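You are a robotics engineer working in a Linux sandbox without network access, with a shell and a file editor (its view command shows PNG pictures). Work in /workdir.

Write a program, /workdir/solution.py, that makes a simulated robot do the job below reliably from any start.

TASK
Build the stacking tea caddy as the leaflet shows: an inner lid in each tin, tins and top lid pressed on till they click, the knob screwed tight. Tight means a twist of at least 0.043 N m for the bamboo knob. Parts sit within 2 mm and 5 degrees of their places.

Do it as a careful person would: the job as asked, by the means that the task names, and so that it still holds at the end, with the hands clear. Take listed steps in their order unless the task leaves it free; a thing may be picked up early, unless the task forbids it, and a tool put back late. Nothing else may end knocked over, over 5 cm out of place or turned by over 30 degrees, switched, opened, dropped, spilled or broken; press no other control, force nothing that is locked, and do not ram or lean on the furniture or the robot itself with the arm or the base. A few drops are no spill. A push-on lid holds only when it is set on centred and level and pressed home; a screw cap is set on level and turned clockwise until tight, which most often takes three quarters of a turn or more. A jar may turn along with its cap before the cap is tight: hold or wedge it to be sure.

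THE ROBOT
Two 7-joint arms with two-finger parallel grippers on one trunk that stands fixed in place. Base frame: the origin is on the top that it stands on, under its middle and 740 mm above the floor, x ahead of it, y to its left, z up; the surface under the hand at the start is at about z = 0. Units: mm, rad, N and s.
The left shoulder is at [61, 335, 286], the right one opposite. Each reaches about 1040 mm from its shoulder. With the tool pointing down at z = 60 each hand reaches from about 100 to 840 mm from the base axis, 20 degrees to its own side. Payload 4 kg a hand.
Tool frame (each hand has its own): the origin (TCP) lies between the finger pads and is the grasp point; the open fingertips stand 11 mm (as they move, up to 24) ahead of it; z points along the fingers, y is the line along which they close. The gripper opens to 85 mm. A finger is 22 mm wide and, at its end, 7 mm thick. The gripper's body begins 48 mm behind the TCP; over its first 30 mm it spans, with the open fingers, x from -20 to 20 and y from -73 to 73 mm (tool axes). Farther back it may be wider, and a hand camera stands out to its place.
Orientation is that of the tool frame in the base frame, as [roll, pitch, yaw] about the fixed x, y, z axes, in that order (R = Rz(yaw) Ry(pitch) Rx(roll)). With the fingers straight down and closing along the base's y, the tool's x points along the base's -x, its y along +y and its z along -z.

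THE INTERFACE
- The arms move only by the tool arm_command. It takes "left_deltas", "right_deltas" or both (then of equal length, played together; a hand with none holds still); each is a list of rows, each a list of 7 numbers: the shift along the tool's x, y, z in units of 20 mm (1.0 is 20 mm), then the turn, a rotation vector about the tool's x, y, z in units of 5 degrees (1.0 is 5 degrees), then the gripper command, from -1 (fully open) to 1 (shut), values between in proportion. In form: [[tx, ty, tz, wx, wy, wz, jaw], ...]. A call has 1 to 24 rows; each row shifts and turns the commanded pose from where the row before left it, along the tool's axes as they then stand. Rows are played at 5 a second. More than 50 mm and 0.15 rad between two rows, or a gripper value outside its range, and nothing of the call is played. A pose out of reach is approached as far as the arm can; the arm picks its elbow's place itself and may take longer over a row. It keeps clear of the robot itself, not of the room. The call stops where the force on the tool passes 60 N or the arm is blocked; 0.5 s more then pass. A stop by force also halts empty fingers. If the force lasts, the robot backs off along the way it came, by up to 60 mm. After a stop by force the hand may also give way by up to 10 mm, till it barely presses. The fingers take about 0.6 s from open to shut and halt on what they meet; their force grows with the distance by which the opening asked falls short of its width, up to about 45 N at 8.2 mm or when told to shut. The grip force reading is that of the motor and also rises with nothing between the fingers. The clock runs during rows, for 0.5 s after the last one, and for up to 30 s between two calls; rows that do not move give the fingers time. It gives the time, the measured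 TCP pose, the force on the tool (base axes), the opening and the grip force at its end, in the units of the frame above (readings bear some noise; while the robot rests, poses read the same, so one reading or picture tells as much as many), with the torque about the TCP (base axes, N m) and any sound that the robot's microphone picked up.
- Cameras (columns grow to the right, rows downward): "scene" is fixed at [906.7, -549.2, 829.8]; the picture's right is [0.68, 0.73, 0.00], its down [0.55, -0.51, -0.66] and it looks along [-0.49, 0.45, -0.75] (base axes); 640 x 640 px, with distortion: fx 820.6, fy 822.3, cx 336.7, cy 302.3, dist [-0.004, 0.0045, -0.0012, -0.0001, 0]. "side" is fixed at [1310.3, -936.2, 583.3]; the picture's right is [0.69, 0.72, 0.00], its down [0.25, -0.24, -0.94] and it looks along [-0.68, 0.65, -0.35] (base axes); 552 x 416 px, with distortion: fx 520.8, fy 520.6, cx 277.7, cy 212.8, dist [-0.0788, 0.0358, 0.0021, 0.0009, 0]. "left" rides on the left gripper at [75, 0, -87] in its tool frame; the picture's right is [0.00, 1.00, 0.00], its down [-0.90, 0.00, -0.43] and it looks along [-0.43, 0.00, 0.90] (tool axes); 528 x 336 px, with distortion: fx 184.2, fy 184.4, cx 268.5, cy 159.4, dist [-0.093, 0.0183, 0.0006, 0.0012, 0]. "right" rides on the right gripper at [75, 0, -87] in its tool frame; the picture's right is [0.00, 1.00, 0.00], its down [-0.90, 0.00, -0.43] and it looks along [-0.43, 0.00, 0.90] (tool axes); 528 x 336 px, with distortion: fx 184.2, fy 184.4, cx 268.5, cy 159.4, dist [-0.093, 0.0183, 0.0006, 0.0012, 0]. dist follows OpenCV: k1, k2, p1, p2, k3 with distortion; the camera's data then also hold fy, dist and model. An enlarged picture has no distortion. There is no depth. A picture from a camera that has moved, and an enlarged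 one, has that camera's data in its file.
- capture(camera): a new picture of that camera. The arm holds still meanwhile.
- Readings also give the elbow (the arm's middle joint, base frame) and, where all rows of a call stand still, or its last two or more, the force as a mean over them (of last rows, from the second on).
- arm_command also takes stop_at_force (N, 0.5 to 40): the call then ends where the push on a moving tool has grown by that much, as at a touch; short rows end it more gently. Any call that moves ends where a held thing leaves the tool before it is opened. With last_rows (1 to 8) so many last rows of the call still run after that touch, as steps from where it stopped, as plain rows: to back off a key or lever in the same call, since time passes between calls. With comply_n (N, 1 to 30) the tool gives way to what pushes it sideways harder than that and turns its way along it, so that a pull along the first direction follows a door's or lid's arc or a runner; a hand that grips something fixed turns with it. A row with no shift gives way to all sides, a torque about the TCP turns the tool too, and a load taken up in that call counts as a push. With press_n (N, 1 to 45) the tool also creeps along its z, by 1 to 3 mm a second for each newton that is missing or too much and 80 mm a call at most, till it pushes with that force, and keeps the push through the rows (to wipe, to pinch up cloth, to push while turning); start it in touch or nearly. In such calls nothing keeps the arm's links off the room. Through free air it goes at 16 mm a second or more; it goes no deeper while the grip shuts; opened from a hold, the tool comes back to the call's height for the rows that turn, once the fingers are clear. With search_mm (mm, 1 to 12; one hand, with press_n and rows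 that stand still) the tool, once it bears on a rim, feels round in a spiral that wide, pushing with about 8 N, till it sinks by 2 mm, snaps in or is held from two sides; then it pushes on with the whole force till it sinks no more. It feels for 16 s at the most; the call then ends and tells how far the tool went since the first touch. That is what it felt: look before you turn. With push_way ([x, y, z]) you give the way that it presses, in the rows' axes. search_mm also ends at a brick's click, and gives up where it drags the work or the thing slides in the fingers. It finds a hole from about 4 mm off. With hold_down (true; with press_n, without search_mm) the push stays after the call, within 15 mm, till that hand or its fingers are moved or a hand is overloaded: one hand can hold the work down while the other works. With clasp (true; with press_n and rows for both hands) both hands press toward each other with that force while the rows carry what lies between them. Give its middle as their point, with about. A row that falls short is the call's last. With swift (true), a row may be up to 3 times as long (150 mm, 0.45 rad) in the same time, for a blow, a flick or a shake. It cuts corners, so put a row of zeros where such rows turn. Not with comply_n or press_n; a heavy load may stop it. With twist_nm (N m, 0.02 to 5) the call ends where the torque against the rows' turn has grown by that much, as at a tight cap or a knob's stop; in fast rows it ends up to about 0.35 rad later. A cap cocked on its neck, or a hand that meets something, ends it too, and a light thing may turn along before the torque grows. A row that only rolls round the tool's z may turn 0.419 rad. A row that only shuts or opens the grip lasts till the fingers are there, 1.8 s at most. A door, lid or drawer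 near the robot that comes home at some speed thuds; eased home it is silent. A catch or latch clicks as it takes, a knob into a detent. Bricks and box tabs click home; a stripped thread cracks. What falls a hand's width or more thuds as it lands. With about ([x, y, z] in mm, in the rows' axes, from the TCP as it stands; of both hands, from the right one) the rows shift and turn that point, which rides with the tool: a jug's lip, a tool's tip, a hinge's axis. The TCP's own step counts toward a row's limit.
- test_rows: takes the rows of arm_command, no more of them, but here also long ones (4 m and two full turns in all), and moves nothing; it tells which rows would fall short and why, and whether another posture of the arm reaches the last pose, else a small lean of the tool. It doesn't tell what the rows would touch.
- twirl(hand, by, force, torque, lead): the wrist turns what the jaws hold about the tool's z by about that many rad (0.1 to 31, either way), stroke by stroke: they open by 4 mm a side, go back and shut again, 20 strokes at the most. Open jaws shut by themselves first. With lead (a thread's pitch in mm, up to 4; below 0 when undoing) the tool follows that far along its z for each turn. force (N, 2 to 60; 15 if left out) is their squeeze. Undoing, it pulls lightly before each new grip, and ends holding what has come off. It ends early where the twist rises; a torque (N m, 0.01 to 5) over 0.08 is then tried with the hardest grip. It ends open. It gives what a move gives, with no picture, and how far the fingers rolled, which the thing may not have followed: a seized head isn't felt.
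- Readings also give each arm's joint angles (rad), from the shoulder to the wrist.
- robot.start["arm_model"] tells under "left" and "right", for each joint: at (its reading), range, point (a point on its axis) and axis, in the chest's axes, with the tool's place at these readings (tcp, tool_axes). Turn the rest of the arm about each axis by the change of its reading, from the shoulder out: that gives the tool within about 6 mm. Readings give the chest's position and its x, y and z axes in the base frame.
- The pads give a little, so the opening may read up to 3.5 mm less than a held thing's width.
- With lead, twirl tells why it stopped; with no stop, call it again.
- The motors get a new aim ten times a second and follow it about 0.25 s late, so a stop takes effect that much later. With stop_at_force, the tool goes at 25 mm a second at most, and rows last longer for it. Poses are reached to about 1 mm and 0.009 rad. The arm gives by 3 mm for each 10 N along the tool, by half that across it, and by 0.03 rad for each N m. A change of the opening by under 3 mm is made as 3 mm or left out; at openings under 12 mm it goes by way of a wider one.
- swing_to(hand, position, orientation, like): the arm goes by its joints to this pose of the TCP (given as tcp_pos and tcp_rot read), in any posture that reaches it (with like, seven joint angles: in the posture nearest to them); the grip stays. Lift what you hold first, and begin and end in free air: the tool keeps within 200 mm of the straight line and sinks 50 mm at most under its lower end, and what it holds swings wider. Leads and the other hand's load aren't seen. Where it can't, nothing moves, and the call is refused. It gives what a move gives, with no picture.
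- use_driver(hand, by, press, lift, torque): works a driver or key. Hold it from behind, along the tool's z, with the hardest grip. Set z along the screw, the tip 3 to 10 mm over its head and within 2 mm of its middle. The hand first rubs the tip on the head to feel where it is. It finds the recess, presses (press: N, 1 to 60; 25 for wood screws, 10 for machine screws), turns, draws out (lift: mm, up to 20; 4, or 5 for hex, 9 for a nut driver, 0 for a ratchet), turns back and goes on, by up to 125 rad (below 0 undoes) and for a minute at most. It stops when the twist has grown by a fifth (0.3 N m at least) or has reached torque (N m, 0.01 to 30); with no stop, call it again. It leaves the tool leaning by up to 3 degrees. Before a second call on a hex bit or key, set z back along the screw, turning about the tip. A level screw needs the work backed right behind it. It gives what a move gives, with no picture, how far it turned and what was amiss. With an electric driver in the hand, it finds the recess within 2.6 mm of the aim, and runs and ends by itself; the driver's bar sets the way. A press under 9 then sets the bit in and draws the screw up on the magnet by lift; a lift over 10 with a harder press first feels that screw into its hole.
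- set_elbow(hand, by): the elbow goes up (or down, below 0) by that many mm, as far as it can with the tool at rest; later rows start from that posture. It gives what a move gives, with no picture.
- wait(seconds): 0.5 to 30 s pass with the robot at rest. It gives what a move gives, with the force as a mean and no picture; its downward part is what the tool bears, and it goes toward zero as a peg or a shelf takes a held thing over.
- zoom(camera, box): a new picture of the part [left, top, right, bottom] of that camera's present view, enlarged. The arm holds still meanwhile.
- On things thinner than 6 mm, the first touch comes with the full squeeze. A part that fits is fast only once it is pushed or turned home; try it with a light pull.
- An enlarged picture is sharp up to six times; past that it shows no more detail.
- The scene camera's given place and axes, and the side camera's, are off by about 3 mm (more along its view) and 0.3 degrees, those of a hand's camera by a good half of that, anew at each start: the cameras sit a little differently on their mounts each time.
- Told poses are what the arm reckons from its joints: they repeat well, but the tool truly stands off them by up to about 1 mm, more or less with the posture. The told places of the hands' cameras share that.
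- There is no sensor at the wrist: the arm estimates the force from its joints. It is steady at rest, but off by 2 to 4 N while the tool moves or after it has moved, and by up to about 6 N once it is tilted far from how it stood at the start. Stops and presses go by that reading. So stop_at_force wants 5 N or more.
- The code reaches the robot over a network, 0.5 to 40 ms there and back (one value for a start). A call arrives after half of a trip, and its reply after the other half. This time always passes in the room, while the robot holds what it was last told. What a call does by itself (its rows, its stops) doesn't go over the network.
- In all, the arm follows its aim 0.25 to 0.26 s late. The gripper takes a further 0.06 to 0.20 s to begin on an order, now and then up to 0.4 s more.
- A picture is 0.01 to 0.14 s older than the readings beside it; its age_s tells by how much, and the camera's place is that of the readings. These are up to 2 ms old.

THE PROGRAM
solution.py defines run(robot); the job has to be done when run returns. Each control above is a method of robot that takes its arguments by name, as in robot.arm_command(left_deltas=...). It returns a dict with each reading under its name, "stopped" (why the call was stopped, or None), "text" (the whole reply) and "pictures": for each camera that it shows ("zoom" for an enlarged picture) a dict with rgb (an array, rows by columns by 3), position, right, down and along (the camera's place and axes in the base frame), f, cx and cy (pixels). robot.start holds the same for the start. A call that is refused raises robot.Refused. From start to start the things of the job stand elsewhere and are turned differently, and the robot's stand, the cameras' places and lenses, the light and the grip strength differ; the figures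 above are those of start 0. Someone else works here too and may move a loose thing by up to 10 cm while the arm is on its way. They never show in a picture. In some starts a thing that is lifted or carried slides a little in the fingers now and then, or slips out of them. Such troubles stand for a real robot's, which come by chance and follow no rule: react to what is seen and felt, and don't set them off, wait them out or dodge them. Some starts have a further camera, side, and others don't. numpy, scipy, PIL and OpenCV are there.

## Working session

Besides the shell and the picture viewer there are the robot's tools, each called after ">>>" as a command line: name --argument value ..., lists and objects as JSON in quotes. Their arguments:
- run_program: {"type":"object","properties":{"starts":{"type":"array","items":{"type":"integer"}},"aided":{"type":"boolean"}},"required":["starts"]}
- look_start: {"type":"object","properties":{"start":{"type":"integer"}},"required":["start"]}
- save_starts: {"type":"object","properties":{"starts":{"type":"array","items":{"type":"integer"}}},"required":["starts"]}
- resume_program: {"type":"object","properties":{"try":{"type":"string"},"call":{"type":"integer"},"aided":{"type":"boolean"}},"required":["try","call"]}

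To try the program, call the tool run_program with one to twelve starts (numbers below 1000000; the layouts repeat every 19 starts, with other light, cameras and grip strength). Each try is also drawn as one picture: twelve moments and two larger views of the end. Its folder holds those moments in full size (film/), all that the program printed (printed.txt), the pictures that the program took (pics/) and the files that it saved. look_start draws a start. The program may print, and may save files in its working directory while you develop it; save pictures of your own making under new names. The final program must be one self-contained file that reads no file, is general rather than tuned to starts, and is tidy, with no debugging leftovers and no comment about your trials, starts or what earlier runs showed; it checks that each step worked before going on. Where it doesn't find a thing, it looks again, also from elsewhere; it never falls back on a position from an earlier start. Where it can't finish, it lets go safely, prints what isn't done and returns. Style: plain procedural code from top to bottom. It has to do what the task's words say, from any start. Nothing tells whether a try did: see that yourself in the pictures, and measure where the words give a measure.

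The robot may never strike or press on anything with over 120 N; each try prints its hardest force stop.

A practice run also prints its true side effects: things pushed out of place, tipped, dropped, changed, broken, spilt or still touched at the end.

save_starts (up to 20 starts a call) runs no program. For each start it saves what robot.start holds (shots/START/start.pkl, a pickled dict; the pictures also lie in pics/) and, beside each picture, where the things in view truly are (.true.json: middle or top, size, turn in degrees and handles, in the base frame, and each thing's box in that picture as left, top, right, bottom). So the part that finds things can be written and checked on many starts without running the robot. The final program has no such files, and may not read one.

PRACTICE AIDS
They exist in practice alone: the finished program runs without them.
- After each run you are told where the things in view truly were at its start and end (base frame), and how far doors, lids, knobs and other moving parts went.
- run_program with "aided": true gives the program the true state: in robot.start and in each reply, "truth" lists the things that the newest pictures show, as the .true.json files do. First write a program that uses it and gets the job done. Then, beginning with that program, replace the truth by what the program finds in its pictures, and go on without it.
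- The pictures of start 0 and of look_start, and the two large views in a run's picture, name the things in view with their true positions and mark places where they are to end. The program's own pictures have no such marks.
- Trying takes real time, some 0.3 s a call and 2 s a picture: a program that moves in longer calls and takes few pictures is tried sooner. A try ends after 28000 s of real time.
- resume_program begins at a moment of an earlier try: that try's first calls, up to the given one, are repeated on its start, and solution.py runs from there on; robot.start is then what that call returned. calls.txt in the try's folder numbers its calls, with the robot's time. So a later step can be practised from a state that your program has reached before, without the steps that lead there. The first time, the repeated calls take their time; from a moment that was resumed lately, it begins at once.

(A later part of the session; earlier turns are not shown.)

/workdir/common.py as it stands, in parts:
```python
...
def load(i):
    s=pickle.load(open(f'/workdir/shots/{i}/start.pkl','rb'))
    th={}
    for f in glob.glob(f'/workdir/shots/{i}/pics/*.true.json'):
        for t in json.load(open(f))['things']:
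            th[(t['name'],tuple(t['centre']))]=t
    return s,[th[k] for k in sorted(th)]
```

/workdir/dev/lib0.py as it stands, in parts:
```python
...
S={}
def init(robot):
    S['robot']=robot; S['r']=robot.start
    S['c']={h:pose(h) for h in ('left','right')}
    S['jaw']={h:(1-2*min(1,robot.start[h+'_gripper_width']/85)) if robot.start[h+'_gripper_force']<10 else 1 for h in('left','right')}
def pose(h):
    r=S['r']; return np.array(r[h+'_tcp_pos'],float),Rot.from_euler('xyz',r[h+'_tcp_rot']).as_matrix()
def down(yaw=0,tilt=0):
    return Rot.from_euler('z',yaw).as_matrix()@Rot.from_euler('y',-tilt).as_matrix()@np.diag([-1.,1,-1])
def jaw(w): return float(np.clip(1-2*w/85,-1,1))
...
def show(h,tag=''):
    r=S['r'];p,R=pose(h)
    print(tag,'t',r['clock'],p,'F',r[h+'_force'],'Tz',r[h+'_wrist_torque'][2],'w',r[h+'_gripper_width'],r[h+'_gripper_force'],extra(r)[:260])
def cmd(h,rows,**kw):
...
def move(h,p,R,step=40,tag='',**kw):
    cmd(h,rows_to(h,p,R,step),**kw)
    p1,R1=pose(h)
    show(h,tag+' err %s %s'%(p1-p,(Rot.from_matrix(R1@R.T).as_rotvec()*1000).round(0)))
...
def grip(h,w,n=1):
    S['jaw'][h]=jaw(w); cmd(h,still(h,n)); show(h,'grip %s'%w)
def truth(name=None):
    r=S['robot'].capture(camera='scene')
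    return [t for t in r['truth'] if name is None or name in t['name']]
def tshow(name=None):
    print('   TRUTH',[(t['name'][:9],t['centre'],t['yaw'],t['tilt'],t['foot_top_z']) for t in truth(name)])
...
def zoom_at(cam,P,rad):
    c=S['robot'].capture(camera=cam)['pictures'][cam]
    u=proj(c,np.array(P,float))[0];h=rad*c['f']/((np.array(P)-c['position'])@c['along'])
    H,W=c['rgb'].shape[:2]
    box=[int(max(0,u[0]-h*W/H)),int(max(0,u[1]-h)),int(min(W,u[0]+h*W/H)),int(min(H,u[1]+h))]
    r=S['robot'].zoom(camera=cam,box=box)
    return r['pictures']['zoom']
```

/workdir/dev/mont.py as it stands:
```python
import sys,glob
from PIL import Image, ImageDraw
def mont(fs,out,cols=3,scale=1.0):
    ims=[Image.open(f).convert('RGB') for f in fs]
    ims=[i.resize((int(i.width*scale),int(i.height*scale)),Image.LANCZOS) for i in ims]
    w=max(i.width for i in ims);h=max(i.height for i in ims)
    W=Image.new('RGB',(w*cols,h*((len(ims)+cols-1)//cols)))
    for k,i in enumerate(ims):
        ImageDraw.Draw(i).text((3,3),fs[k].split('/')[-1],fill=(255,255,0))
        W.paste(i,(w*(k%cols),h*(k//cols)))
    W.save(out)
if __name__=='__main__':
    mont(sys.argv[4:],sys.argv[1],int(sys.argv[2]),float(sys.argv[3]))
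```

>>> resume_program --try "runs/006_start0" --call 180 --aided true

```text
start 0: the program ran to its end; ended at 174 s after 21 calls; force stops 0; side effects: caddy blue is still touched; caddy lid is still touched; caddy knob is still touched; picture: runs/009_start0/film.png
truly, at the start (base frame, mm): inner lid middle [345.0, -71.0, 8.0], turned -67.0 degrees; inner lid middle [224.0, -218.0, 8.0], turned 43.0 degrees; inner lid middle [482.0, 96.0, 8.0], turned 34.0 degrees; green stacking tin middle [697.0, -74.0, 29.0], turned 17.0 degrees; red stacking tin middle [352.0, 36.0, 29.0], turned 36.0 degrees; blue stacking tin middle [162.0, 111.0, 29.0], turned 9.0 degrees; top lid middle [602.0, -255.0, 17.0], turned -81.0 degrees; bamboo knob middle [535.0, -141.0, 13.0], turned -171.0 degrees; leaflet middle [443.0, 280.0, 133.0], turned -7.0 degrees; bamboo caddy foot middle [470.0, -50.0, 19.0], turned 0.0 degrees
truly, at the end (base frame, mm): inner lid middle [224.0, -218.0, 8.0], turned 43.0 degrees; green stacking tin middle [471.0, -49.0, 52.0], turned 16.0 degrees; red stacking tin middle [472.0, -48.0, 100.0], turned 36.0 degrees; blue stacking tin middle [472.0, -48.0, 148.0], turned 9.0 degrees; top lid middle [472.0, -48.0, 184.0], turned -81.0 degrees; bamboo knob middle [472.0, -48.0, 209.0], turned -167.0 degrees; bamboo caddy foot middle [471.0, -49.0, 19.0], turned 0.0 degrees; leaflet middle [443.0, 280.0, 133.0], turned -7.0 degrees
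pre err [-2.02  7.25  7.19] [-28.  -2. -12.] t 164.4 [399.  -23.  323.6] F [-8.7, 18.6, 18.0] Tz -0.6 w 81.7 0.1 
[1.25, 0.34, -0.162, 2.351, 1.885, 1.196, 0.436] [109.1, 199.0, 683.1]
pre err [ 0.48  0.25 -0.51] [-4. -3.  1.] t 165.7 [401.5 -30.  195.9] F [2.2, -0.8, 2.9] Tz 0.15 w 85.3 0.0 
[1.274, 0.775, -0.147, 2.384, 2.016, 1.41, 0.03] [151.0, 50.1, 587.0]
at err [ 0.86  0.3  -0.07] [-2. -4.  2.] t 166.7 [464.4 -46.7 179. ] F [0.5, -0.5, 4.2] Tz 0.02 w 85.3 0.1 
[1.14, 0.827, -0.082, 2.276, 2.19, 1.337, 0.07] [194.0, 51.0, 571.1]
grip 0 t 168.4 [464.1 -46.9 179.4] F [-0.1, -3.0, 4.4] Tz 0.07 w 56.9 44.2 
   TRUTH [('top lid', [472.0, -48.0, 184.0], -81.0, 1, [167.0, 201.0])]
clock: 168.4
left_tcp_pos: [464.1, -46.9, 179.4]
left_tcp_rot: [-3.133, 1.31, 2.885]
left_force: [-0.1, -3.0, 4.4]
left_mean force: [0.4, -2.02, 4.47]
left_wrist_torque: [0.01, 0.59, 0.07]
left_gripper_width: 56.9
left_gripper_force: 44.2
left_joint angles: [1.138, 0.824, -0.084, 2.279, 2.197, 1.337, 0.068]
left_elbow: [194.0, 52.1, 572.0]
right_tcp_pos: [472.1, -48.0, 224.3]
right_tcp_rot: [-3.136, -0.005, 3.142]
right_force: [0.3, 4.1, 2.3]
right_mean force: [-0.34, 3.33, 2.37]
right_wrist_torque: [-0.2, -0.1, -0.21]
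right_gripper_width: 26.6
right_gripper_force: 43.0
right_joint angles: [-0.023, 0.897, -1.333, 1.403, 0.862, 1.499, 1.873]
right_elbow: [385.1, -347.0, 553.0]
left joints allow a turn about the tool's z of: [3.491, -3.665]
chest position: [-0.1, -0.0, 285.8]
chest axes: [[1.0, 0.0, 0.0], [0.0, 1.0, 0.0], [0.0, 0.0, 1.0]]
grip 40 t 169.6 [471.8 -48.6 224. ] F [-0.7, 2.3, -0.5] Tz -0.17 w 40.0 0.0 
back t 172.5 [471.4 -48.7 224.2] F [-1.1, 1.2, 1.3] Tz -0.13 w 40.0 0.1 
[-0.04, 0.981, -1.473, 1.408, 0.972, 1.585, 2.525]
grip 0 t 173.6 [471.4 -48.6 224.1] F [-2.0, 2.1, 1.7] Tz -0.13 w 27.7 44.7 
turn t 174.4 [471.6 -48.8 224.1] F [-1.2, 1.7, 2.7] Tz -0.09 w 27.7 44.7 stopped in row 1 (right hand): the torque grew by the amount asked; the commanded pose is now the measured one
 t 174.4 [464.8 -46.8 179.4] F [2.2, -3.0, 5.1] Tz 0.24 w 56.9 44.9 stopped in row 1 (right hand): the torque grew by the amount asked; the commanded pose is now the measured one
[-0.04, 0.976, -1.464, 1.408, 0.962, 1.576, 2.51]
   TRUTH [('bamboo kn', [472.0, -48.0, 209.0], -167.0, 0, [196.0, 222.0])]
   TRUTH [('top lid', [472.0, -48.0, 184.0], -81.0, 1, [167.0, 201.0])]
```

```bash
cd /workdir && cat > dev/e3.py <<'EOF'
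def run(robot):
    init(robot)
    h='right'
    S['jaw'][h]=1
    F=np.array([471,-49,177.])
    R=down(np.radians(-15),np.radians(75))
    pre=F-R[:,2]*90
    move('left',pre+[0,110,120],R,tag='pre')
    move('left',pre+[0,50,0],R,tag='pre')
    move('left',pre,R,tag='pre');print(S['r']['left_joint angles'],S['r']['left_elbow'])
    zoom_at('left',F,60)
    move('left',F-R[:,2]*8,R,tag='at');print(S['r']['left_joint angles'],S['r']['left_elbow'])
    zoom_at('side',F,160)
    grip('left',0,1)
    zoom_at('left',F,60)
    zoom_at('side',F,80)
    zoom_at('scene',F,160)
    tshow('top')
    for k in range(10):
        grip(h,40,1)
        p,R=pose(h)
        j7=S['r']['right_joint angles'][6]
        n=14
        back=-(2.6-j7) 
        cmd(h,[[0,0,0,0,0,np.degrees(back/n)/5,S['jaw'][h]]]*n); show(h,'back'); print(S['r']['right_joint angles'])
        grip(h,0,1)
        for j in range(5):
            r=cmd(h,[[0,0,0,0,0,np.degrees(0.2)/5,1]]*5,press_n=6); show(h,'turn'); print('        left',r['left_wrist_torque'],r['left_force'],'j7',r['right_joint angles'][6],[(t['centre'],t['yaw']) for t in truth() if t['name'] in('top lid','bamboo knob')])
EOF
cat dev/lib0.py dev/e3.py > solution.py
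```

```text
(no output)
```

>>> resume_program --try "runs/006_start0" --call 180 --aided true

```text
start 0: the program ran to its end; ended at 348 s after 146 calls; force stops 0; side effects: none; picture: runs/010_start0/film.png
truly, at the start (base frame, mm): inner lid middle [345.0, -71.0, 8.0], turned -67.0 degrees; inner lid middle [224.0, -218.0, 8.0], turned 43.0 degrees; inner lid middle [482.0, 96.0, 8.0], turned 34.0 degrees; green stacking tin middle [697.0, -74.0, 29.0], turned 17.0 degrees; red stacking tin middle [352.0, 36.0, 29.0], turned 36.0 degrees; blue stacking tin middle [162.0, 111.0, 29.0], turned 9.0 degrees; top lid middle [602.0, -255.0, 17.0], turned -81.0 degrees; bamboo knob middle [535.0, -141.0, 13.0], turned -171.0 degrees; leaflet middle [443.0, 280.0, 133.0], turned -7.0 degrees; bamboo caddy foot middle [470.0, -50.0, 19.0], turned 0.0 degrees
truly, at the end (base frame, mm): inner lid middle [224.0, -218.0, 8.0], turned 43.0 degrees; green stacking tin middle [492.0, -114.0, 45.0], turned 40.0 degrees; red stacking tin middle [530.0, -142.0, 39.0], turned 5.0 degrees; blue stacking tin middle [569.0, -170.0, 33.0], turned 43.0 degrees; top lid middle [598.0, -190.0, 28.0], turned 59.0 degrees; bamboo knob middle [617.0, -204.0, 25.0], turned -125.0 degrees; bamboo caddy foot middle [470.0, -51.0, 19.0], turned -42.0 degrees; leaflet middle [443.0, 280.0, 133.0], turned -7.0 degrees
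w 0.0 23.6 hardest press of base, trunk or arm so far: 61 N | stops so far: 2
        left [0.05, 0.32, 0.13] [-0.4, 0.0, 3.2] j7 -0.805 [([599.0, -191.0, 28.0], 56.0), ([616.0, -205.0, 25.0], -129.0)]
turn t 328.1 [498.1   5.3  30.8] F [1.3, 2.1, 5.0] Tz -0.07 w 0.0 23.9 hardest press of base, trunk or arm so far: 61 N | stops so far: 2
        left [0.05, 0.33, 0.12] [-0.2, 0.0, 3.1] j7 -1.599 [([599.0, -191.0, 28.0], 56.0), ([616.0, -205.0, 25.0], -129.0)]
turn t 330.2 [499.1   4.3  30.7] F [1.7, 1.6, 5.7] Tz 0.05 w 0.0 23.2 hardest press of base, trunk or arm so far: 61 N | stops so far: 2
        left [0.05, 0.33, 0.12] [-0.3, 0.0, 3.2] j7 -2.382 [([599.0, -191.0, 28.0], 56.0), ([616.0, -205.0, 25.0], -129.0)]
grip 40 t 331.8 [497.    5.2  29.6] F [-2.2, 2.7, 1.4] Tz -0.03 w 40.0 0.1 hardest press of base, trunk or arm so far: 61 N | stops so far: 2
back t 336.6 [497.4   5.2  29.9] F [0.6, 3.6, 4.7] Tz -0.12 w 41.8 0.0 hardest press of base, trunk or arm so far: 61 N | stops so far: 2
[0.073, 1.272, -1.23, 1.398, 1.124, 1.267, 1.791]
grip 0 t 338.0 [496.4   8.7  30.5] F [0.2, 6.6, 4.1] Tz -0.02 w 0.0 22.9 hardest press of base, trunk or arm so far: 61 N | stops so far: 2
turn t 340.0 [497.8   6.3  30.9] F [1.3, 3.2, 7.2] Tz -0.07 w 0.0 23.5 hardest press of base, trunk or arm so far: 61 N | stops so far: 2
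        left [0.05, 0.33, 0.12] [-0.3, 0.1, 3.2] j7 0.866 [([598.0, -190.0, 28.0], 59.0), ([617.0, -204.0, 25.0], -125.0)]
turn t 342.1 [498.8   4.4  30.4] F [2.1, 0.7, 5.7] Tz -0.12 w 0.0 22.9 hardest press of base, trunk or arm so far: 61 N | stops so far: 2
        left [0.05, 0.34, 0.13] [-0.3, 0.0, 3.3] j7 -0.01 [([598.0, -190.0, 28.0], 59.0), ([617.0, -204.0, 25.0], -125.0)]
turn t 344.1 [497.8   6.2  30.5] F [-0.2, 1.0, 7.9] Tz 0.0 w 0.0 22.7 hardest press of base, trunk or arm so far: 61 N | stops so far: 2
        left [0.05, 0.32, 0.12] [-0.3, 0.0, 3.2] j7 -0.834 [([598.0, -190.0, 28.0], 59.0), ([617.0, -204.0, 25.0], -125.0)]
turn t 346.2 [498.8   6.2  30.8] F [2.1, 3.9, 8.0] Tz 0.06 w 0.0 22.9 hardest press of base, trunk or arm so far: 61 N | stops so far: 2
        left [0.04, 0.33, 0.11] [-0.3, 0.1, 3.2] j7 -1.632 [([598.0, -190.0, 28.0], 59.0), ([617.0, -204.0, 25.0], -125.0)]
turn t 348.2 [498.7   4.5  30.6] F [2.6, 1.8, 5.1] Tz -0.09 w 0.0 23.1 hardest press of base, trunk or arm so far: 61 N | stops so far: 2
        left [0.04, 0.33, 0.11] [-0.2, 0.1, 3.2] j7 -2.41 [([598.0, -190.0, 28.0], 59.0), ([617.0, -204.0, 25.0], -125.0)]
```

```bash
cd /workdir && head -24 runs/010_start0/printed.txt | cut -c1-300;  python3 dev/mont.py /tmp/a.png 3 0.8 runs/010_start0/pics/*zoom.png
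```

```text
pre err [-9.43 22.7  14.41] [ 20. 141.  28.] t 160.8 [377.6 106.2 334.7] F [-1.1, -0.8, 2.3] Tz 0.21 w 85.3 0.1 left hand out of reach, approached as far as the arm can: row 10 (row 10: joint 4 at its end (1 is at the shoulder); short by 4.0 mm and 0.035 rad)
pre err [-10.13  76.   125.71] [ 26. 148.  37.] t 161.7 [376.9  99.5 326. ] F [0.2, -1.0, 4.7] Tz 0.19 w 85.3 0.1 left hand out of reach, approached as far as the arm can: row 1 (row 1: joint 4 at its end (1 is at the shoulder); short by 23.0 mm and 0.0 rad)
pre err [ -8.73  76.6  124.61] [ 26. 146.  33.] t 162.6 [378.3  50.1 324.9] F [2.6, -0.1, 2.0] Tz -0.03 w 85.3 0.3 
[-0.667, -0.756, -1.321, 2.412, 0.41, -0.099, 1.936] [-177.1, 156.9, 588.2]
at err [-12.04  79.1  113.03] [ 26. 146.  32.] t 164.5 [451.5  32.1 292.1] F [-0.5, -0.3, 3.0] Tz 0.14 w 85.3 0.1 
[-1.091, -0.738, -1.627, 2.356, 0.169, -0.328, 2.182] [-84.0, 80.0, 592.8]
grip 0 t 170.1 [445.9  20.4 294.8] F [-8.2, -14.3, 6.9] Tz -0.25 w 20.2 45.0 
   TRUTH [('top lid', [473.0, -44.0, 184.0], -82.0, 2, [167.0, 202.0])]
grip 40 t 172.8 [480.2 -41.4 221.3] F [6.7, -0.7, -5.4] Tz -0.57 w 39.6 0.2 right hand out of reach, approached as far as the arm can: row 1 (row 1: the arm can't take that pose from this posture; short by 0.0 mm and 0.052 rad)
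back t 176.2 [472.4 -48.7 223.8] F [-1.6, 0.5, 1.5] Tz -0.05 w 40.0 0.0 
[0.005, 0.984, -1.44, 1.353, 0.958, 1.637, 2.527]
grip 0 t 177.1 [472.4 -48.7 223.8] F [-1.6, 0.8, 1.4] Tz -0.06 w 28.1 45.0 
turn t 179.1 [471.5 -49.8 223.6] F [-2.5, -3.6, 4.6] Tz 0.47 w 28.1 45.4 
        left [-0.1, 0.05, -0.08] [2.1, 3.4, 0.2] j7 1.655 [([470.0, -50.0, 184.0], -84.0), ([470.0, -50.0, 209.0], 136.0)]
turn t 181.4 [473.1 -50.8 223.2] F [1.4, -3.3, 6.6] Tz -0.12 w 27.7 44.3 
        left [-0.02, 0.43, 0.08] [-2.0, 3.5, 0.5] j7 0.778 [([472.0, -50.0, 184.0], -103.0), ([473.0, -50.0, 209.0], 80.0)]
turn t 183.4 [471.4 -48.5 222.9] F [-1.4, 0.7, 6.9] Tz 0.09 w 27.7 44.6 
        left [-0.06, 0.47, -0.28] [1.0, 1.0, 3.3] j7 -0.086 [([471.0, -49.0, 184.0], -104.0), ([472.0, -49.0, 209.0], 23.0)]
turn t 185.5 [471.9 -48.2 222.5] F [-1.4, 1.3, 4.3] Tz -0.13 w 27.7 45.3 
        left [0.05, 0.06, 0.03] [-0.1, -0.9, 0.8] j7 -0.955 [([472.0, -49.0, 184.0], -105.0), ([472.0, -49.0, 209.0], -33.0)]
turn t 187.6 [472.2 -48.6 222.2] F [-1.2, 0.9, 5.7] Tz -0.06 w 27.7 44.4 
        left [0.04, 0.08, 0.03] [0.0, -0.8, 0.8] j7 -1.841 [([472.0, -50.0, 184.0], -108.0), ([472.0, -50.0, 208.0], -90.0)]
grip 40 t 188.9 [472.3 -48.7 222.3] F [-1.1, 0.5, 0.9] Tz -0.06 w 40.3 0.0 
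back t 193.5 [477.7 -51.7 217.8] F [11.7, 1.9, -2.3] Tz -0.89 w 40.3 0.1 the left forearm leant on something, up to 44 N | hardest press of base, trunk or arm so far: 41 N
```

View /tmp/a.png

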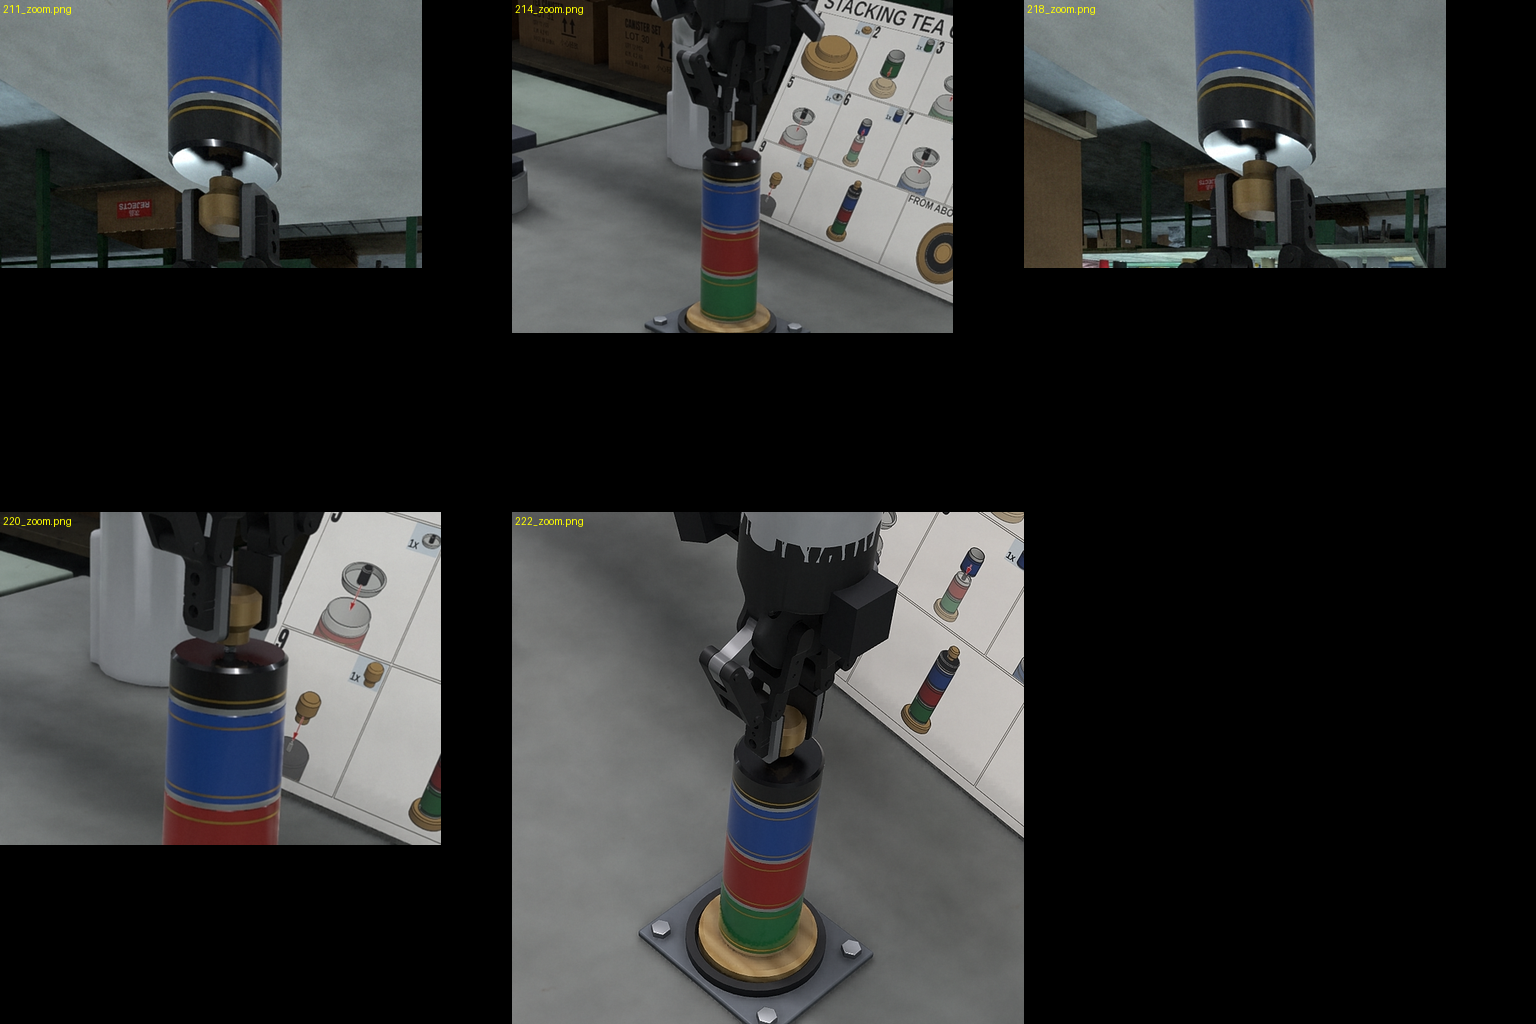

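```bash
cd /workdir && cat > dev/e4.py <<'EOF'
def run(robot):
    init(robot)
    D=[]
    move('left',[330,400,450],down(),tag='park')
    move('right',[330,-400,450],down(),tag='park')
    for t in truth():
        if 'leaf' in t['name']: continue
        for cam in ('scene','side'):
            D.append((t,cam,zoom_at(cam,t['centre'],75 if 'foot' in t['name'] else 45)))
    pickle.dump(D,open('geo.pkl','wb'))
    # hand seen from the side camera
    H=[]
    c=robot.start['pictures']['side']
    P=np.array([700,-330,330.])
    d=P-c['position']; yaw=np.arctan2(d[1],d[0])
    print(yaw)
    for dy,w in ((np.pi/2,85),(np.pi,85),(np.pi,57),(np.pi,38),(np.pi,13)):
        S['jaw']['right']=jaw(w)
        move('right',P,down(yaw-dy))
        H.append((pose('right'),zoom_at('side',P+[0,0,110],170)))
    pickle.dump(H,open('hand.pkl','wb'))
EOF
cat dev/lib0.py dev/e4.py > solution.py
```

```text
(no output)
```

>>> run_program --starts '[0,17]' --aided true

```text
start 0: the program ran to its end; ended at 15 s after 50 calls; force stops 0; side effects: none; picture: runs/011_start0/film.png
truly, at the start (base frame, mm): inner lid middle [345.0, -71.0, 8.0], turned -67.0 degrees; inner lid middle [224.0, -218.0, 8.0], turned 43.0 degrees; inner lid middle [482.0, 96.0, 8.0], turned 34.0 degrees; green stacking tin middle [697.0, -74.0, 29.0], turned 17.0 degrees; red stacking tin middle [352.0, 36.0, 29.0], turned 36.0 degrees; blue stacking tin middle [162.0, 111.0, 29.0], turned 9.0 degrees; top lid middle [602.0, -255.0, 17.0], turned -81.0 degrees; bamboo knob middle [535.0, -141.0, 13.0], turned -171.0 degrees; leaflet middle [443.0, 280.0, 133.0], turned -7.0 degrees; bamboo caddy foot middle [470.0, -50.0, 19.0], turned 0.0 degrees
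truly, at the end (base frame, mm): inner lid middle [345.0, -71.0, 8.0], turned -67.0 degrees; inner lid middle [224.0, -218.0, 8.0], turned 43.0 degrees; inner lid middle [482.0, 96.0, 8.0], turned 34.0 degrees; green stacking tin middle [697.0, -74.0, 29.0], turned 17.0 degrees; red stacking tin middle [352.0, 36.0, 29.0], turned 36.0 degrees; blue stacking tin middle [162.0, 111.0, 29.0], turned 9.0 degrees; top lid middle [602.0, -255.0, 17.0], turned -81.0 degrees; bamboo knob middle [535.0, -141.0, 13.0], turned -171.0 degrees; leaflet middle [443.0, 280.0, 133.0], turned -7.0 degrees
park err [-0.2  0.   0. ] [-4. -3. -2.] t 4.0 [329.8 400.  450. ] F [1.6, -2.3, 0.6] Tz 0.09 w 85.3 0.1 
park err [-0.7 -0.2  0.5] [ 2. -5.  1.] t 5.7 [ 329.3 -400.2  450.5] F [-0.4, 1.5, 0.4] Tz -0.11 w 85.3 0.1 
2.3595648021331734
 err [-122.   -20.7   38.6] [  -1.   -5. -256.] t 8.8 [ 578.  -350.7  368.6] F [-1.6, 1.0, 1.0] Tz -0.03 w 85.3 0.0 right hand out of reach, approached as far as the arm can: row 7 (row 7: joint 6, 7 at its end (1 is at the shoulder); short by 11.0 mm and 0.017 rad)
 err [-121.1  -21.2   39. ] [  -5.   -6. -255.] t 12.0 [ 578.9 -351.2  369. ] F [-1.8, -0.6, -0.2] Tz -0.1 w 85.3 0.1 
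 err [-121.6  -21.5   38.8] [  -1.   -8. -257.] t 13.0 [ 578.4 -351.5  368.8] F [-1.8, -0.3, 0.1] Tz -0.05 w 57.2 0.0 
 err [-121.6  -21.5   38.7] [   0.   -7. -257.] t 14.0 [ 578.4 -351.5  368.7] F [-1.7, -0.1, 0.2] Tz -0.05 w 38.5 0.1 
 err [-121.6  -21.5   38.7] [   0.   -7. -257.] t 15.2 [ 578.4 -351.5  368.7] F [-1.6, -0.2, 0.2] Tz -0.06 w 13.3 0.1

start 17: the program ran to its end; ended at 15 s after 50 calls; force stops 0; side effects: none; picture: runs/011_start17/film.png
truly, at the start (base frame, mm): inner lid middle [436.0, -244.0, 8.0], turned 176.0 degrees; inner lid middle [350.0, -167.0, 8.0], turned -54.0 degrees; inner lid middle [614.0, -215.0, 8.0], turned 165.0 degrees; green stacking tin middle [646.0, -58.0, 29.0], turned 70.0 degrees; red stacking tin middle [448.0, 12.0, 29.0], turned 12.0 degrees; blue stacking tin middle [298.0, 47.0, 29.0], turned 158.0 degrees; top lid middle [855.0, -58.0, 17.0], turned 71.0 degrees; bamboo knob middle [535.0, 19.0, 13.0], turned -35.0 degrees; leaflet middle [509.0, 241.0, 133.0], turned -11.0 degrees; bamboo caddy foot middle [520.0, -100.0, 19.0], turned 0.0 degrees
truly, at the end (base frame, mm): inner lid middle [436.0, -244.0, 8.0], turned 176.0 degrees; inner lid middle [350.0, -167.0, 8.0], turned -54.0 degrees; inner lid middle [614.0, -215.0, 8.0], turned 165.0 degrees; green stacking tin middle [646.0, -58.0, 29.0], turned 70.0 degrees; red stacking tin middle [448.0, 12.0, 29.0], turned 12.0 degrees; blue stacking tin middle [298.0, 47.0, 29.0], turned 158.0 degrees; top lid middle [855.0, -58.0, 17.0], turned 71.0 degrees; bamboo knob middle [535.0, 19.0, 13.0], turned -35.0 degrees; bamboo caddy foot middle [520.0, -100.0, 19.0], turned 0.0 degrees; leaflet middle [509.0, 241.0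, 133.0], turned -11.0 degrees
park err [-0.5 -0.3  0. ] [-2. -2. -0.] t 4.2 [329.5 399.7 450. ] F [1.0, 0.5, 0.2] Tz 0.03 w 85.3 0.0 
park err [-0.9  0.2  0. ] [ 5. -9. -0.] t 5.9 [ 329.1 -399.8  450. ] F [-0.2, -1.2, 1.2] Tz 0.03 w 85.3 0.0 
2.427490865347549
 err [-131.   -23.3   40.5] [   3.   -6. -307.] t 8.9 [ 569.  -353.3  370.5] F [-1.9, -0.4, 0.1] Tz 0.11 w 85.3 0.0 right hand out of reach, approached as far as the arm can: row 7 (row 7: joint 6, 7 at its end (1 is at the shoulder); short by 21.0 mm and 0.052 rad)
 err [-130.8  -22.8   40.9] [  -2.   -6. -308.] t 12.1 [ 569.2 -352.8  370.9] F [-0.8, 1.0, 0.2] Tz 0.14 w 85.3 0.1 
 err [-131.2  -23.3   40.7] [  -1.   -6. -307.] t 13.2 [ 568.8 -353.3  370.7] F [-0.3, 0.3, 0.5] Tz 0.29 w 57.1 0.1 
 err [-131.2  -23.3   40.7] [  -1.   -6. -307.] t 14.2 [ 568.8 -353.3  370.7] F [-0.3, 0.6, 0.4] Tz 0.3 w 38.0 0.0 
 err [-131.2  -23.3   40.7] [  -1.   -6. -307.] t 15.3 [ 568.8 -353.3  370.7] F [-0.2, 0.5, 0.5] Tz 0.3 w 13.3 0.0
```

```bash
cd /workdir && cat > dev/pj.py <<'EOF'
import numpy as np
def proj(c,P):
    d=np.atleast_2d(P)-c['position'];z=d@c['along'];x=d@c['right']/z;y=d@c['down']/z
    if 'dist' in c:
        k1,k2,p1,p2,k3=c['dist'];r2=x*x+y*y;g=1+k1*r2+k2*r2**2+k3*r2**3
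        x,y=x*g+2*p1*x*y+p2*(r2+2*x*x),y*g+p1*(r2+2*y*y)+2*p2*x*y
    return np.c_[c['cx']+c['f']*x,c['cy']+c.get('fy',c['f'])*y]
EOF
cd dev && python3 - <<'EOF'
import pickle,cv2,numpy as np
from pj import proj
H=pickle.load(open('../runs/011_start0/hand.pkl','rb'))
out=[]
for k in (0,1,3):
    (p,R),c=H[k]
    ax=R[:,0] if k==0 else R[:,1]
    u,v=np.meshgrid(np.arange(-130,130,0.5),np.arange(-270,40,0.5))
    P=p+u.reshape(-1,1)*ax+v.reshape(-1,1)*R[:,2]
    m=proj(c,P).reshape(*u.shape,2).astype(np.float32)
    im=cv2.remap(c['rgb'],m[...,0],m[...,1],cv2.INTER_LINEAR)
    im=(255*(im/255.)**0.55).astype(np.uint8)
    for a in range(-120,130,20):
        cv2.line(im,((a+130)*2,0),((a+130)*2,620),(255,255,0),1) if a%40==0 else None
        if a%40==0: cv2.putText(im,str(a),((a+130)*2,615),0,0.4,(255,0,0))
    for a in range(-240,40,40):
        cv2.line(im,(0,(a+270)*2),(520,(a+270)*2),(255,255,0),1); cv2.putText(im,str(a),(0,(a+270)*2),0,0.4,(255,0,0))
    out.append(im)
cv2.imwrite('/tmp/a.png',np.hstack(out)[...,::-1])
EOF
```

```text
(no output)
```

View /tmp/a.png

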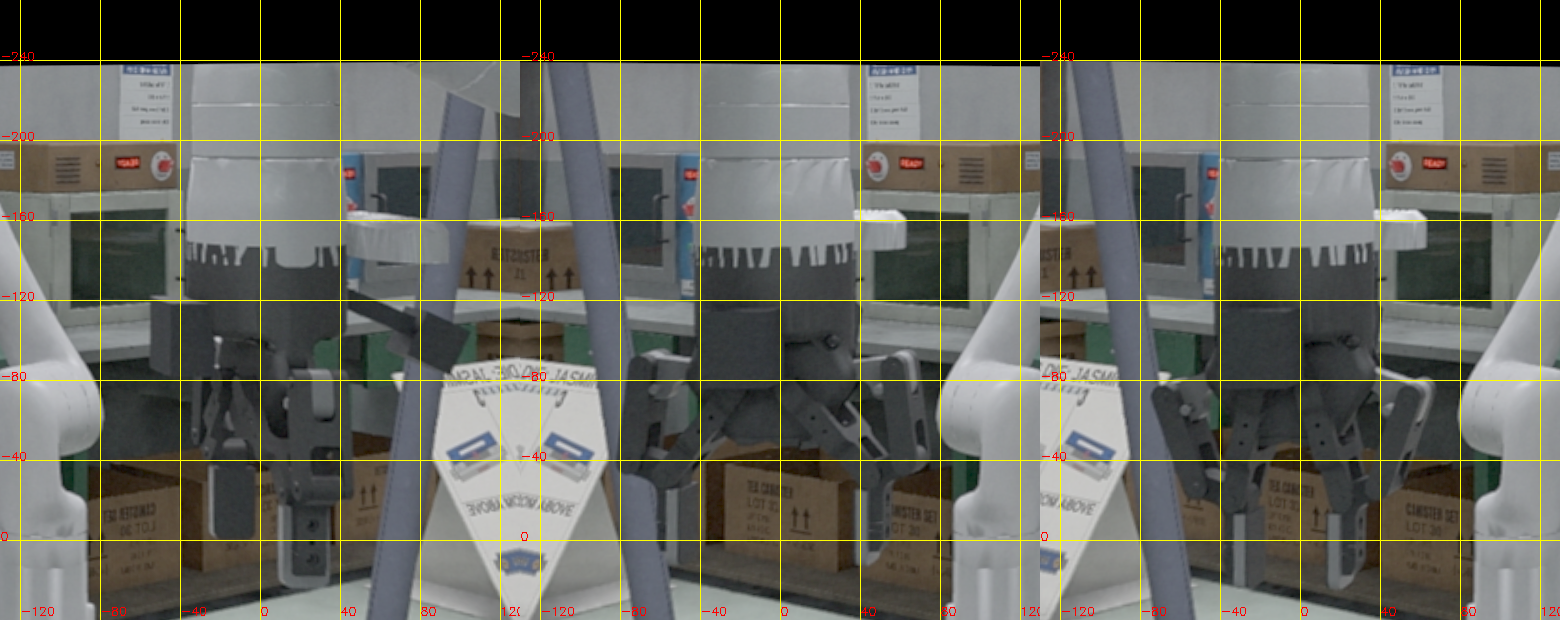

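```bash
cd /workdir/dev && cat > geo.py <<'EOF'
import pickle,cv2,numpy as np
from pj import proj
# rectify each zoom onto the vertical plane through the axis, facing the camera; overlay circles
MOD={
'tin':[(26,57.2),(24.8,57.2),(26,48),(28.3,47.5),(28.5,0),(28.3,2)],
'inner':[(26,7),(23,7),(6.5,16.4),(6.5,1.2),(23,1.2)],
'top':[(28.3,21),(26.3,23),(28.5,0),(3,23),(3,32)],
'knob':[(11,25),(14,22),(14,11),(9,0)],
'foot':[(42,20),(40,22),(26,22),(26,30),(25,31),(48.5,15),(43,15),(48.5,6)]}
def kind(n): return 'tin' if 'tin' in n else 'inner' if 'inner' in n else 'top' if 'top' in n else 'knob' if 'knob' in n else 'foot'
if __name__=='__main__':
    D=pickle.load(open('../runs/011_start0/geo.pkl','rb'))
    out={'scene':[],'side':[]}
    for i in (0,1,6,7,12,13,14,15,16,17):
        t,cam,c=D[i]; print(t['name'],cam,c['rgb'].shape,c['f'])
        im=(255*(c['rgb']/255.)**0.7).astype(np.uint8)
        im=cv2.resize(im,None,fx=1,fy=1)
        out[cam].append(im)
    a=np.hstack([o[100:540,100:540] for o in out['scene']]); b=np.hstack([o[:,56:496] for o in out['side']])
    cv2.imwrite('/tmp/a.png',np.vstack([a,b])[...,::-1])
EOF
python3 geo.py
```

```text
inner lid scene (640, 640, 3) 7835.6
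inner lid side (417, 552, 3) 6518.8
green stacking tin scene (640, 640, 3) 6472.2
green stacking tin side (417, 552, 3) 5274.2
top lid scene (640, 640, 3) 6319.8
top lid side (417, 552, 3) 5146.0
bamboo knob scene (640, 640, 3) 6906.6
bamboo knob side (417, 552, 3) 5698.6Traceback (most recent call last):
  File "/workdir/dev/geo.py", line 15, in <module>
    t,cam,c=D[i]; print(t['name'],cam,c['rgb'].shape,c['f'])
            ~^^^
IndexError: list index out of range
```

View /tmp/a.png

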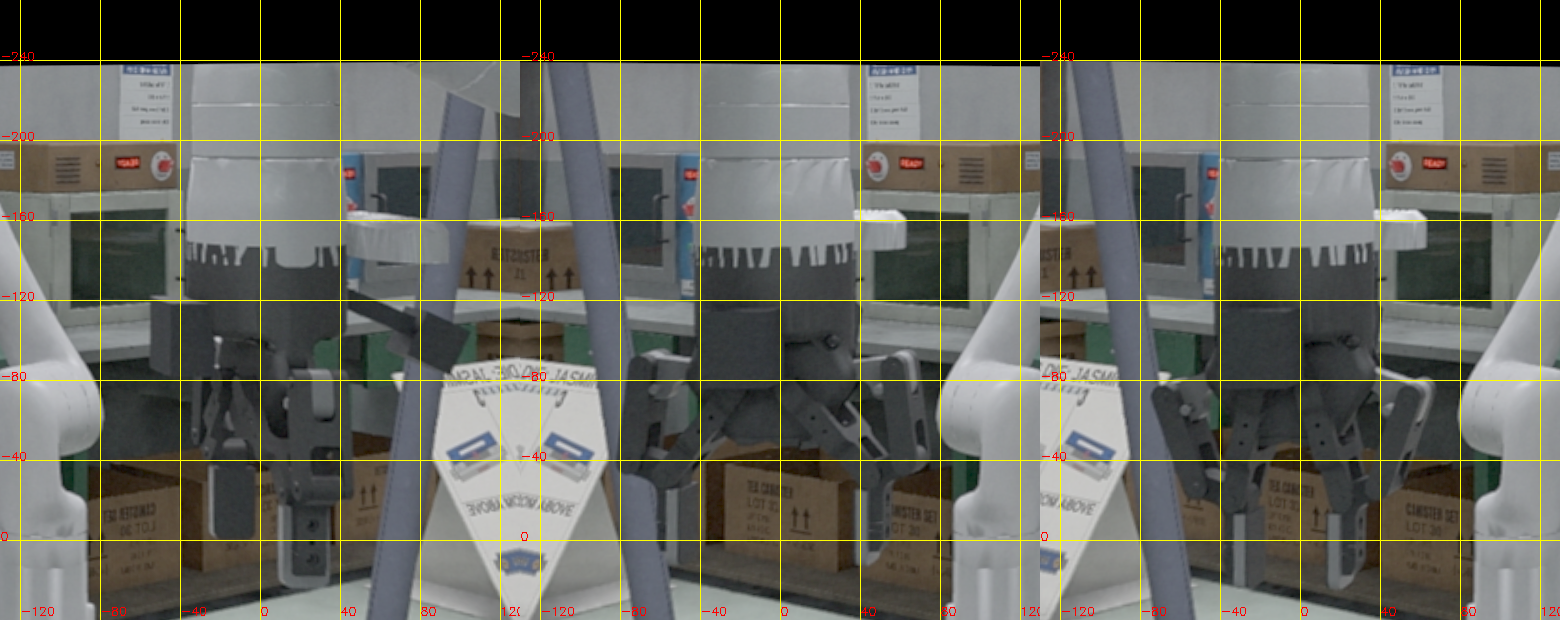

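```bash
cd /workdir/dev && cat > geo.py <<'EOF'
import pickle,cv2,numpy as np
from pj import proj
def kind(n): return 'tin' if 'tin' in n else 'inner' if 'inner' in n else 'top' if 'top' in n else 'knob' if 'knob' in n else 'foot'
if __name__=='__main__':
    D=pickle.load(open('../runs/011_start17/geo.pkl','rb'))
    print([t['name'] for t,_,_ in pickle.load(open('../runs/011_start0/geo.pkl','rb'))][::2],[t['name'] for t,_,_ in D][::2])
    # near-side profile: unwarp so that rows are heights on the axis plane, with a mm grid
    out=[]
    for k in ('tin','inner','top','knob','foot'):
      col=[]
      for camn in ('side','scene'):
        t,cam,c=[d for d in D if kind(d[0]['name'])==k and d[1]==camn][0]
        P0=np.array([*t['centre'][:2],0.]); d=P0-c['position']; d/=np.linalg.norm(d)
        ex=np.cross(d,[0,0,1]);ex/=np.linalg.norm(ex);ey=np.cross(ex,d)
        print(k,camn,'elev',np.degrees(np.arcsin(-d[2])))
        s=dict(tin=6,inner=7,top=7,knob=10,foot=4)[k]
        u,v=np.meshgrid((np.arange(480)-240)/s,(240-np.arange(480))/s+t['centre'][2]*ey[2])
        m=proj(c,P0+u.reshape(-1,1)*ex+v.reshape(-1,1)*ey).reshape(480,480,2).astype(np.float32)
        im=cv2.remap(c['rgb'],m[...,0],m[...,1],cv2.INTER_CUBIC)
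        col.append((255*(im/255.)**0.65).astype(np.uint8))
      out.append(np.vstack(col))
    cv2.imwrite('/tmp/a.png',np.hstack(out)[...,::-1])
EOF
python3 geo.py
```

```text
['inner lid', 'inner lid', 'inner lid', 'green stacking tin', 'red stacking tin', 'blue stacking tin', 'top lid', 'bamboo knob'] ['inner lid', 'inner lid', 'inner lid', 'green stacking tin', 'red stacking tin', 'blue stacking tin', 'top lid', 'bamboo knob']
tin side elev 21.440954603018746
tin scene elev 37.10017206833365
inner side elev 21.06338373968055
inner scene elev 35.3833881515872
top side elev 23.21633646442761
top scene elev 41.80626340280294
knob side elev 19.92988551801433
knob scene elev 32.95965839377852Traceback (most recent call last):
  File "/workdir/dev/geo.py", line 12, in <module>
    t,cam,c=[d for d in D if kind(d[0]['name'])==k and d[1]==camn][0]
            ~~~~~~~~~~~~~~~~~~~~~~~~~~~~~~~~~~~~~~~~~~~~~~~~~~~~~~^^^
IndexError: list index out of range
```

View /tmp/a.png

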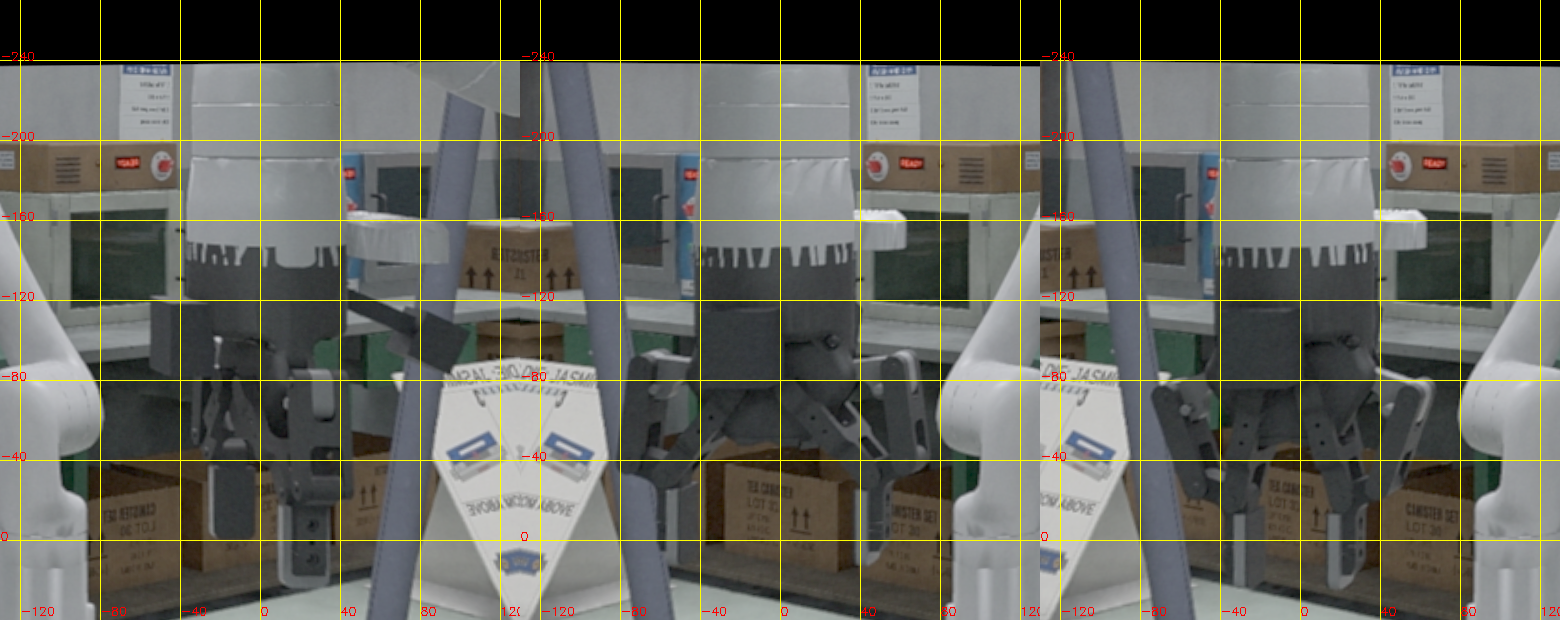

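```bash
cd /workdir/dev && cat >> pj.py <<'EOF'
import json,cv2
def loadpic(f):
    c=json.load(open(f.replace('.png','.json')))
    c={k:(np.array(v,float) if isinstance(v,list) else v) for k,v in c.items()}
    c['rgb']=cv2.imread(f)[...,::-1].copy()
    return c
EOF
python3 - <<'EOF'
s=open('geo.py').read()
s=s.replace("    out=[]\n","""    out=[]
    from pj import loadpic
    D.append((dict(name='foot',centre=[470,-50,19]),'side',loadpic('../runs/006_start0/pics/017_zoom.png')))
    D.append((dict(name='foot',centre=[430,50,19]),'scene',loadpic('../runs/002_start4/pics/005_zoom.png')))
""")
open('geo.py','w').write(s)
EOF
python3 geo.py | tail -2
```

```text
foot side elev 25.530303007409238
foot scene elev 48.89408177798158
```

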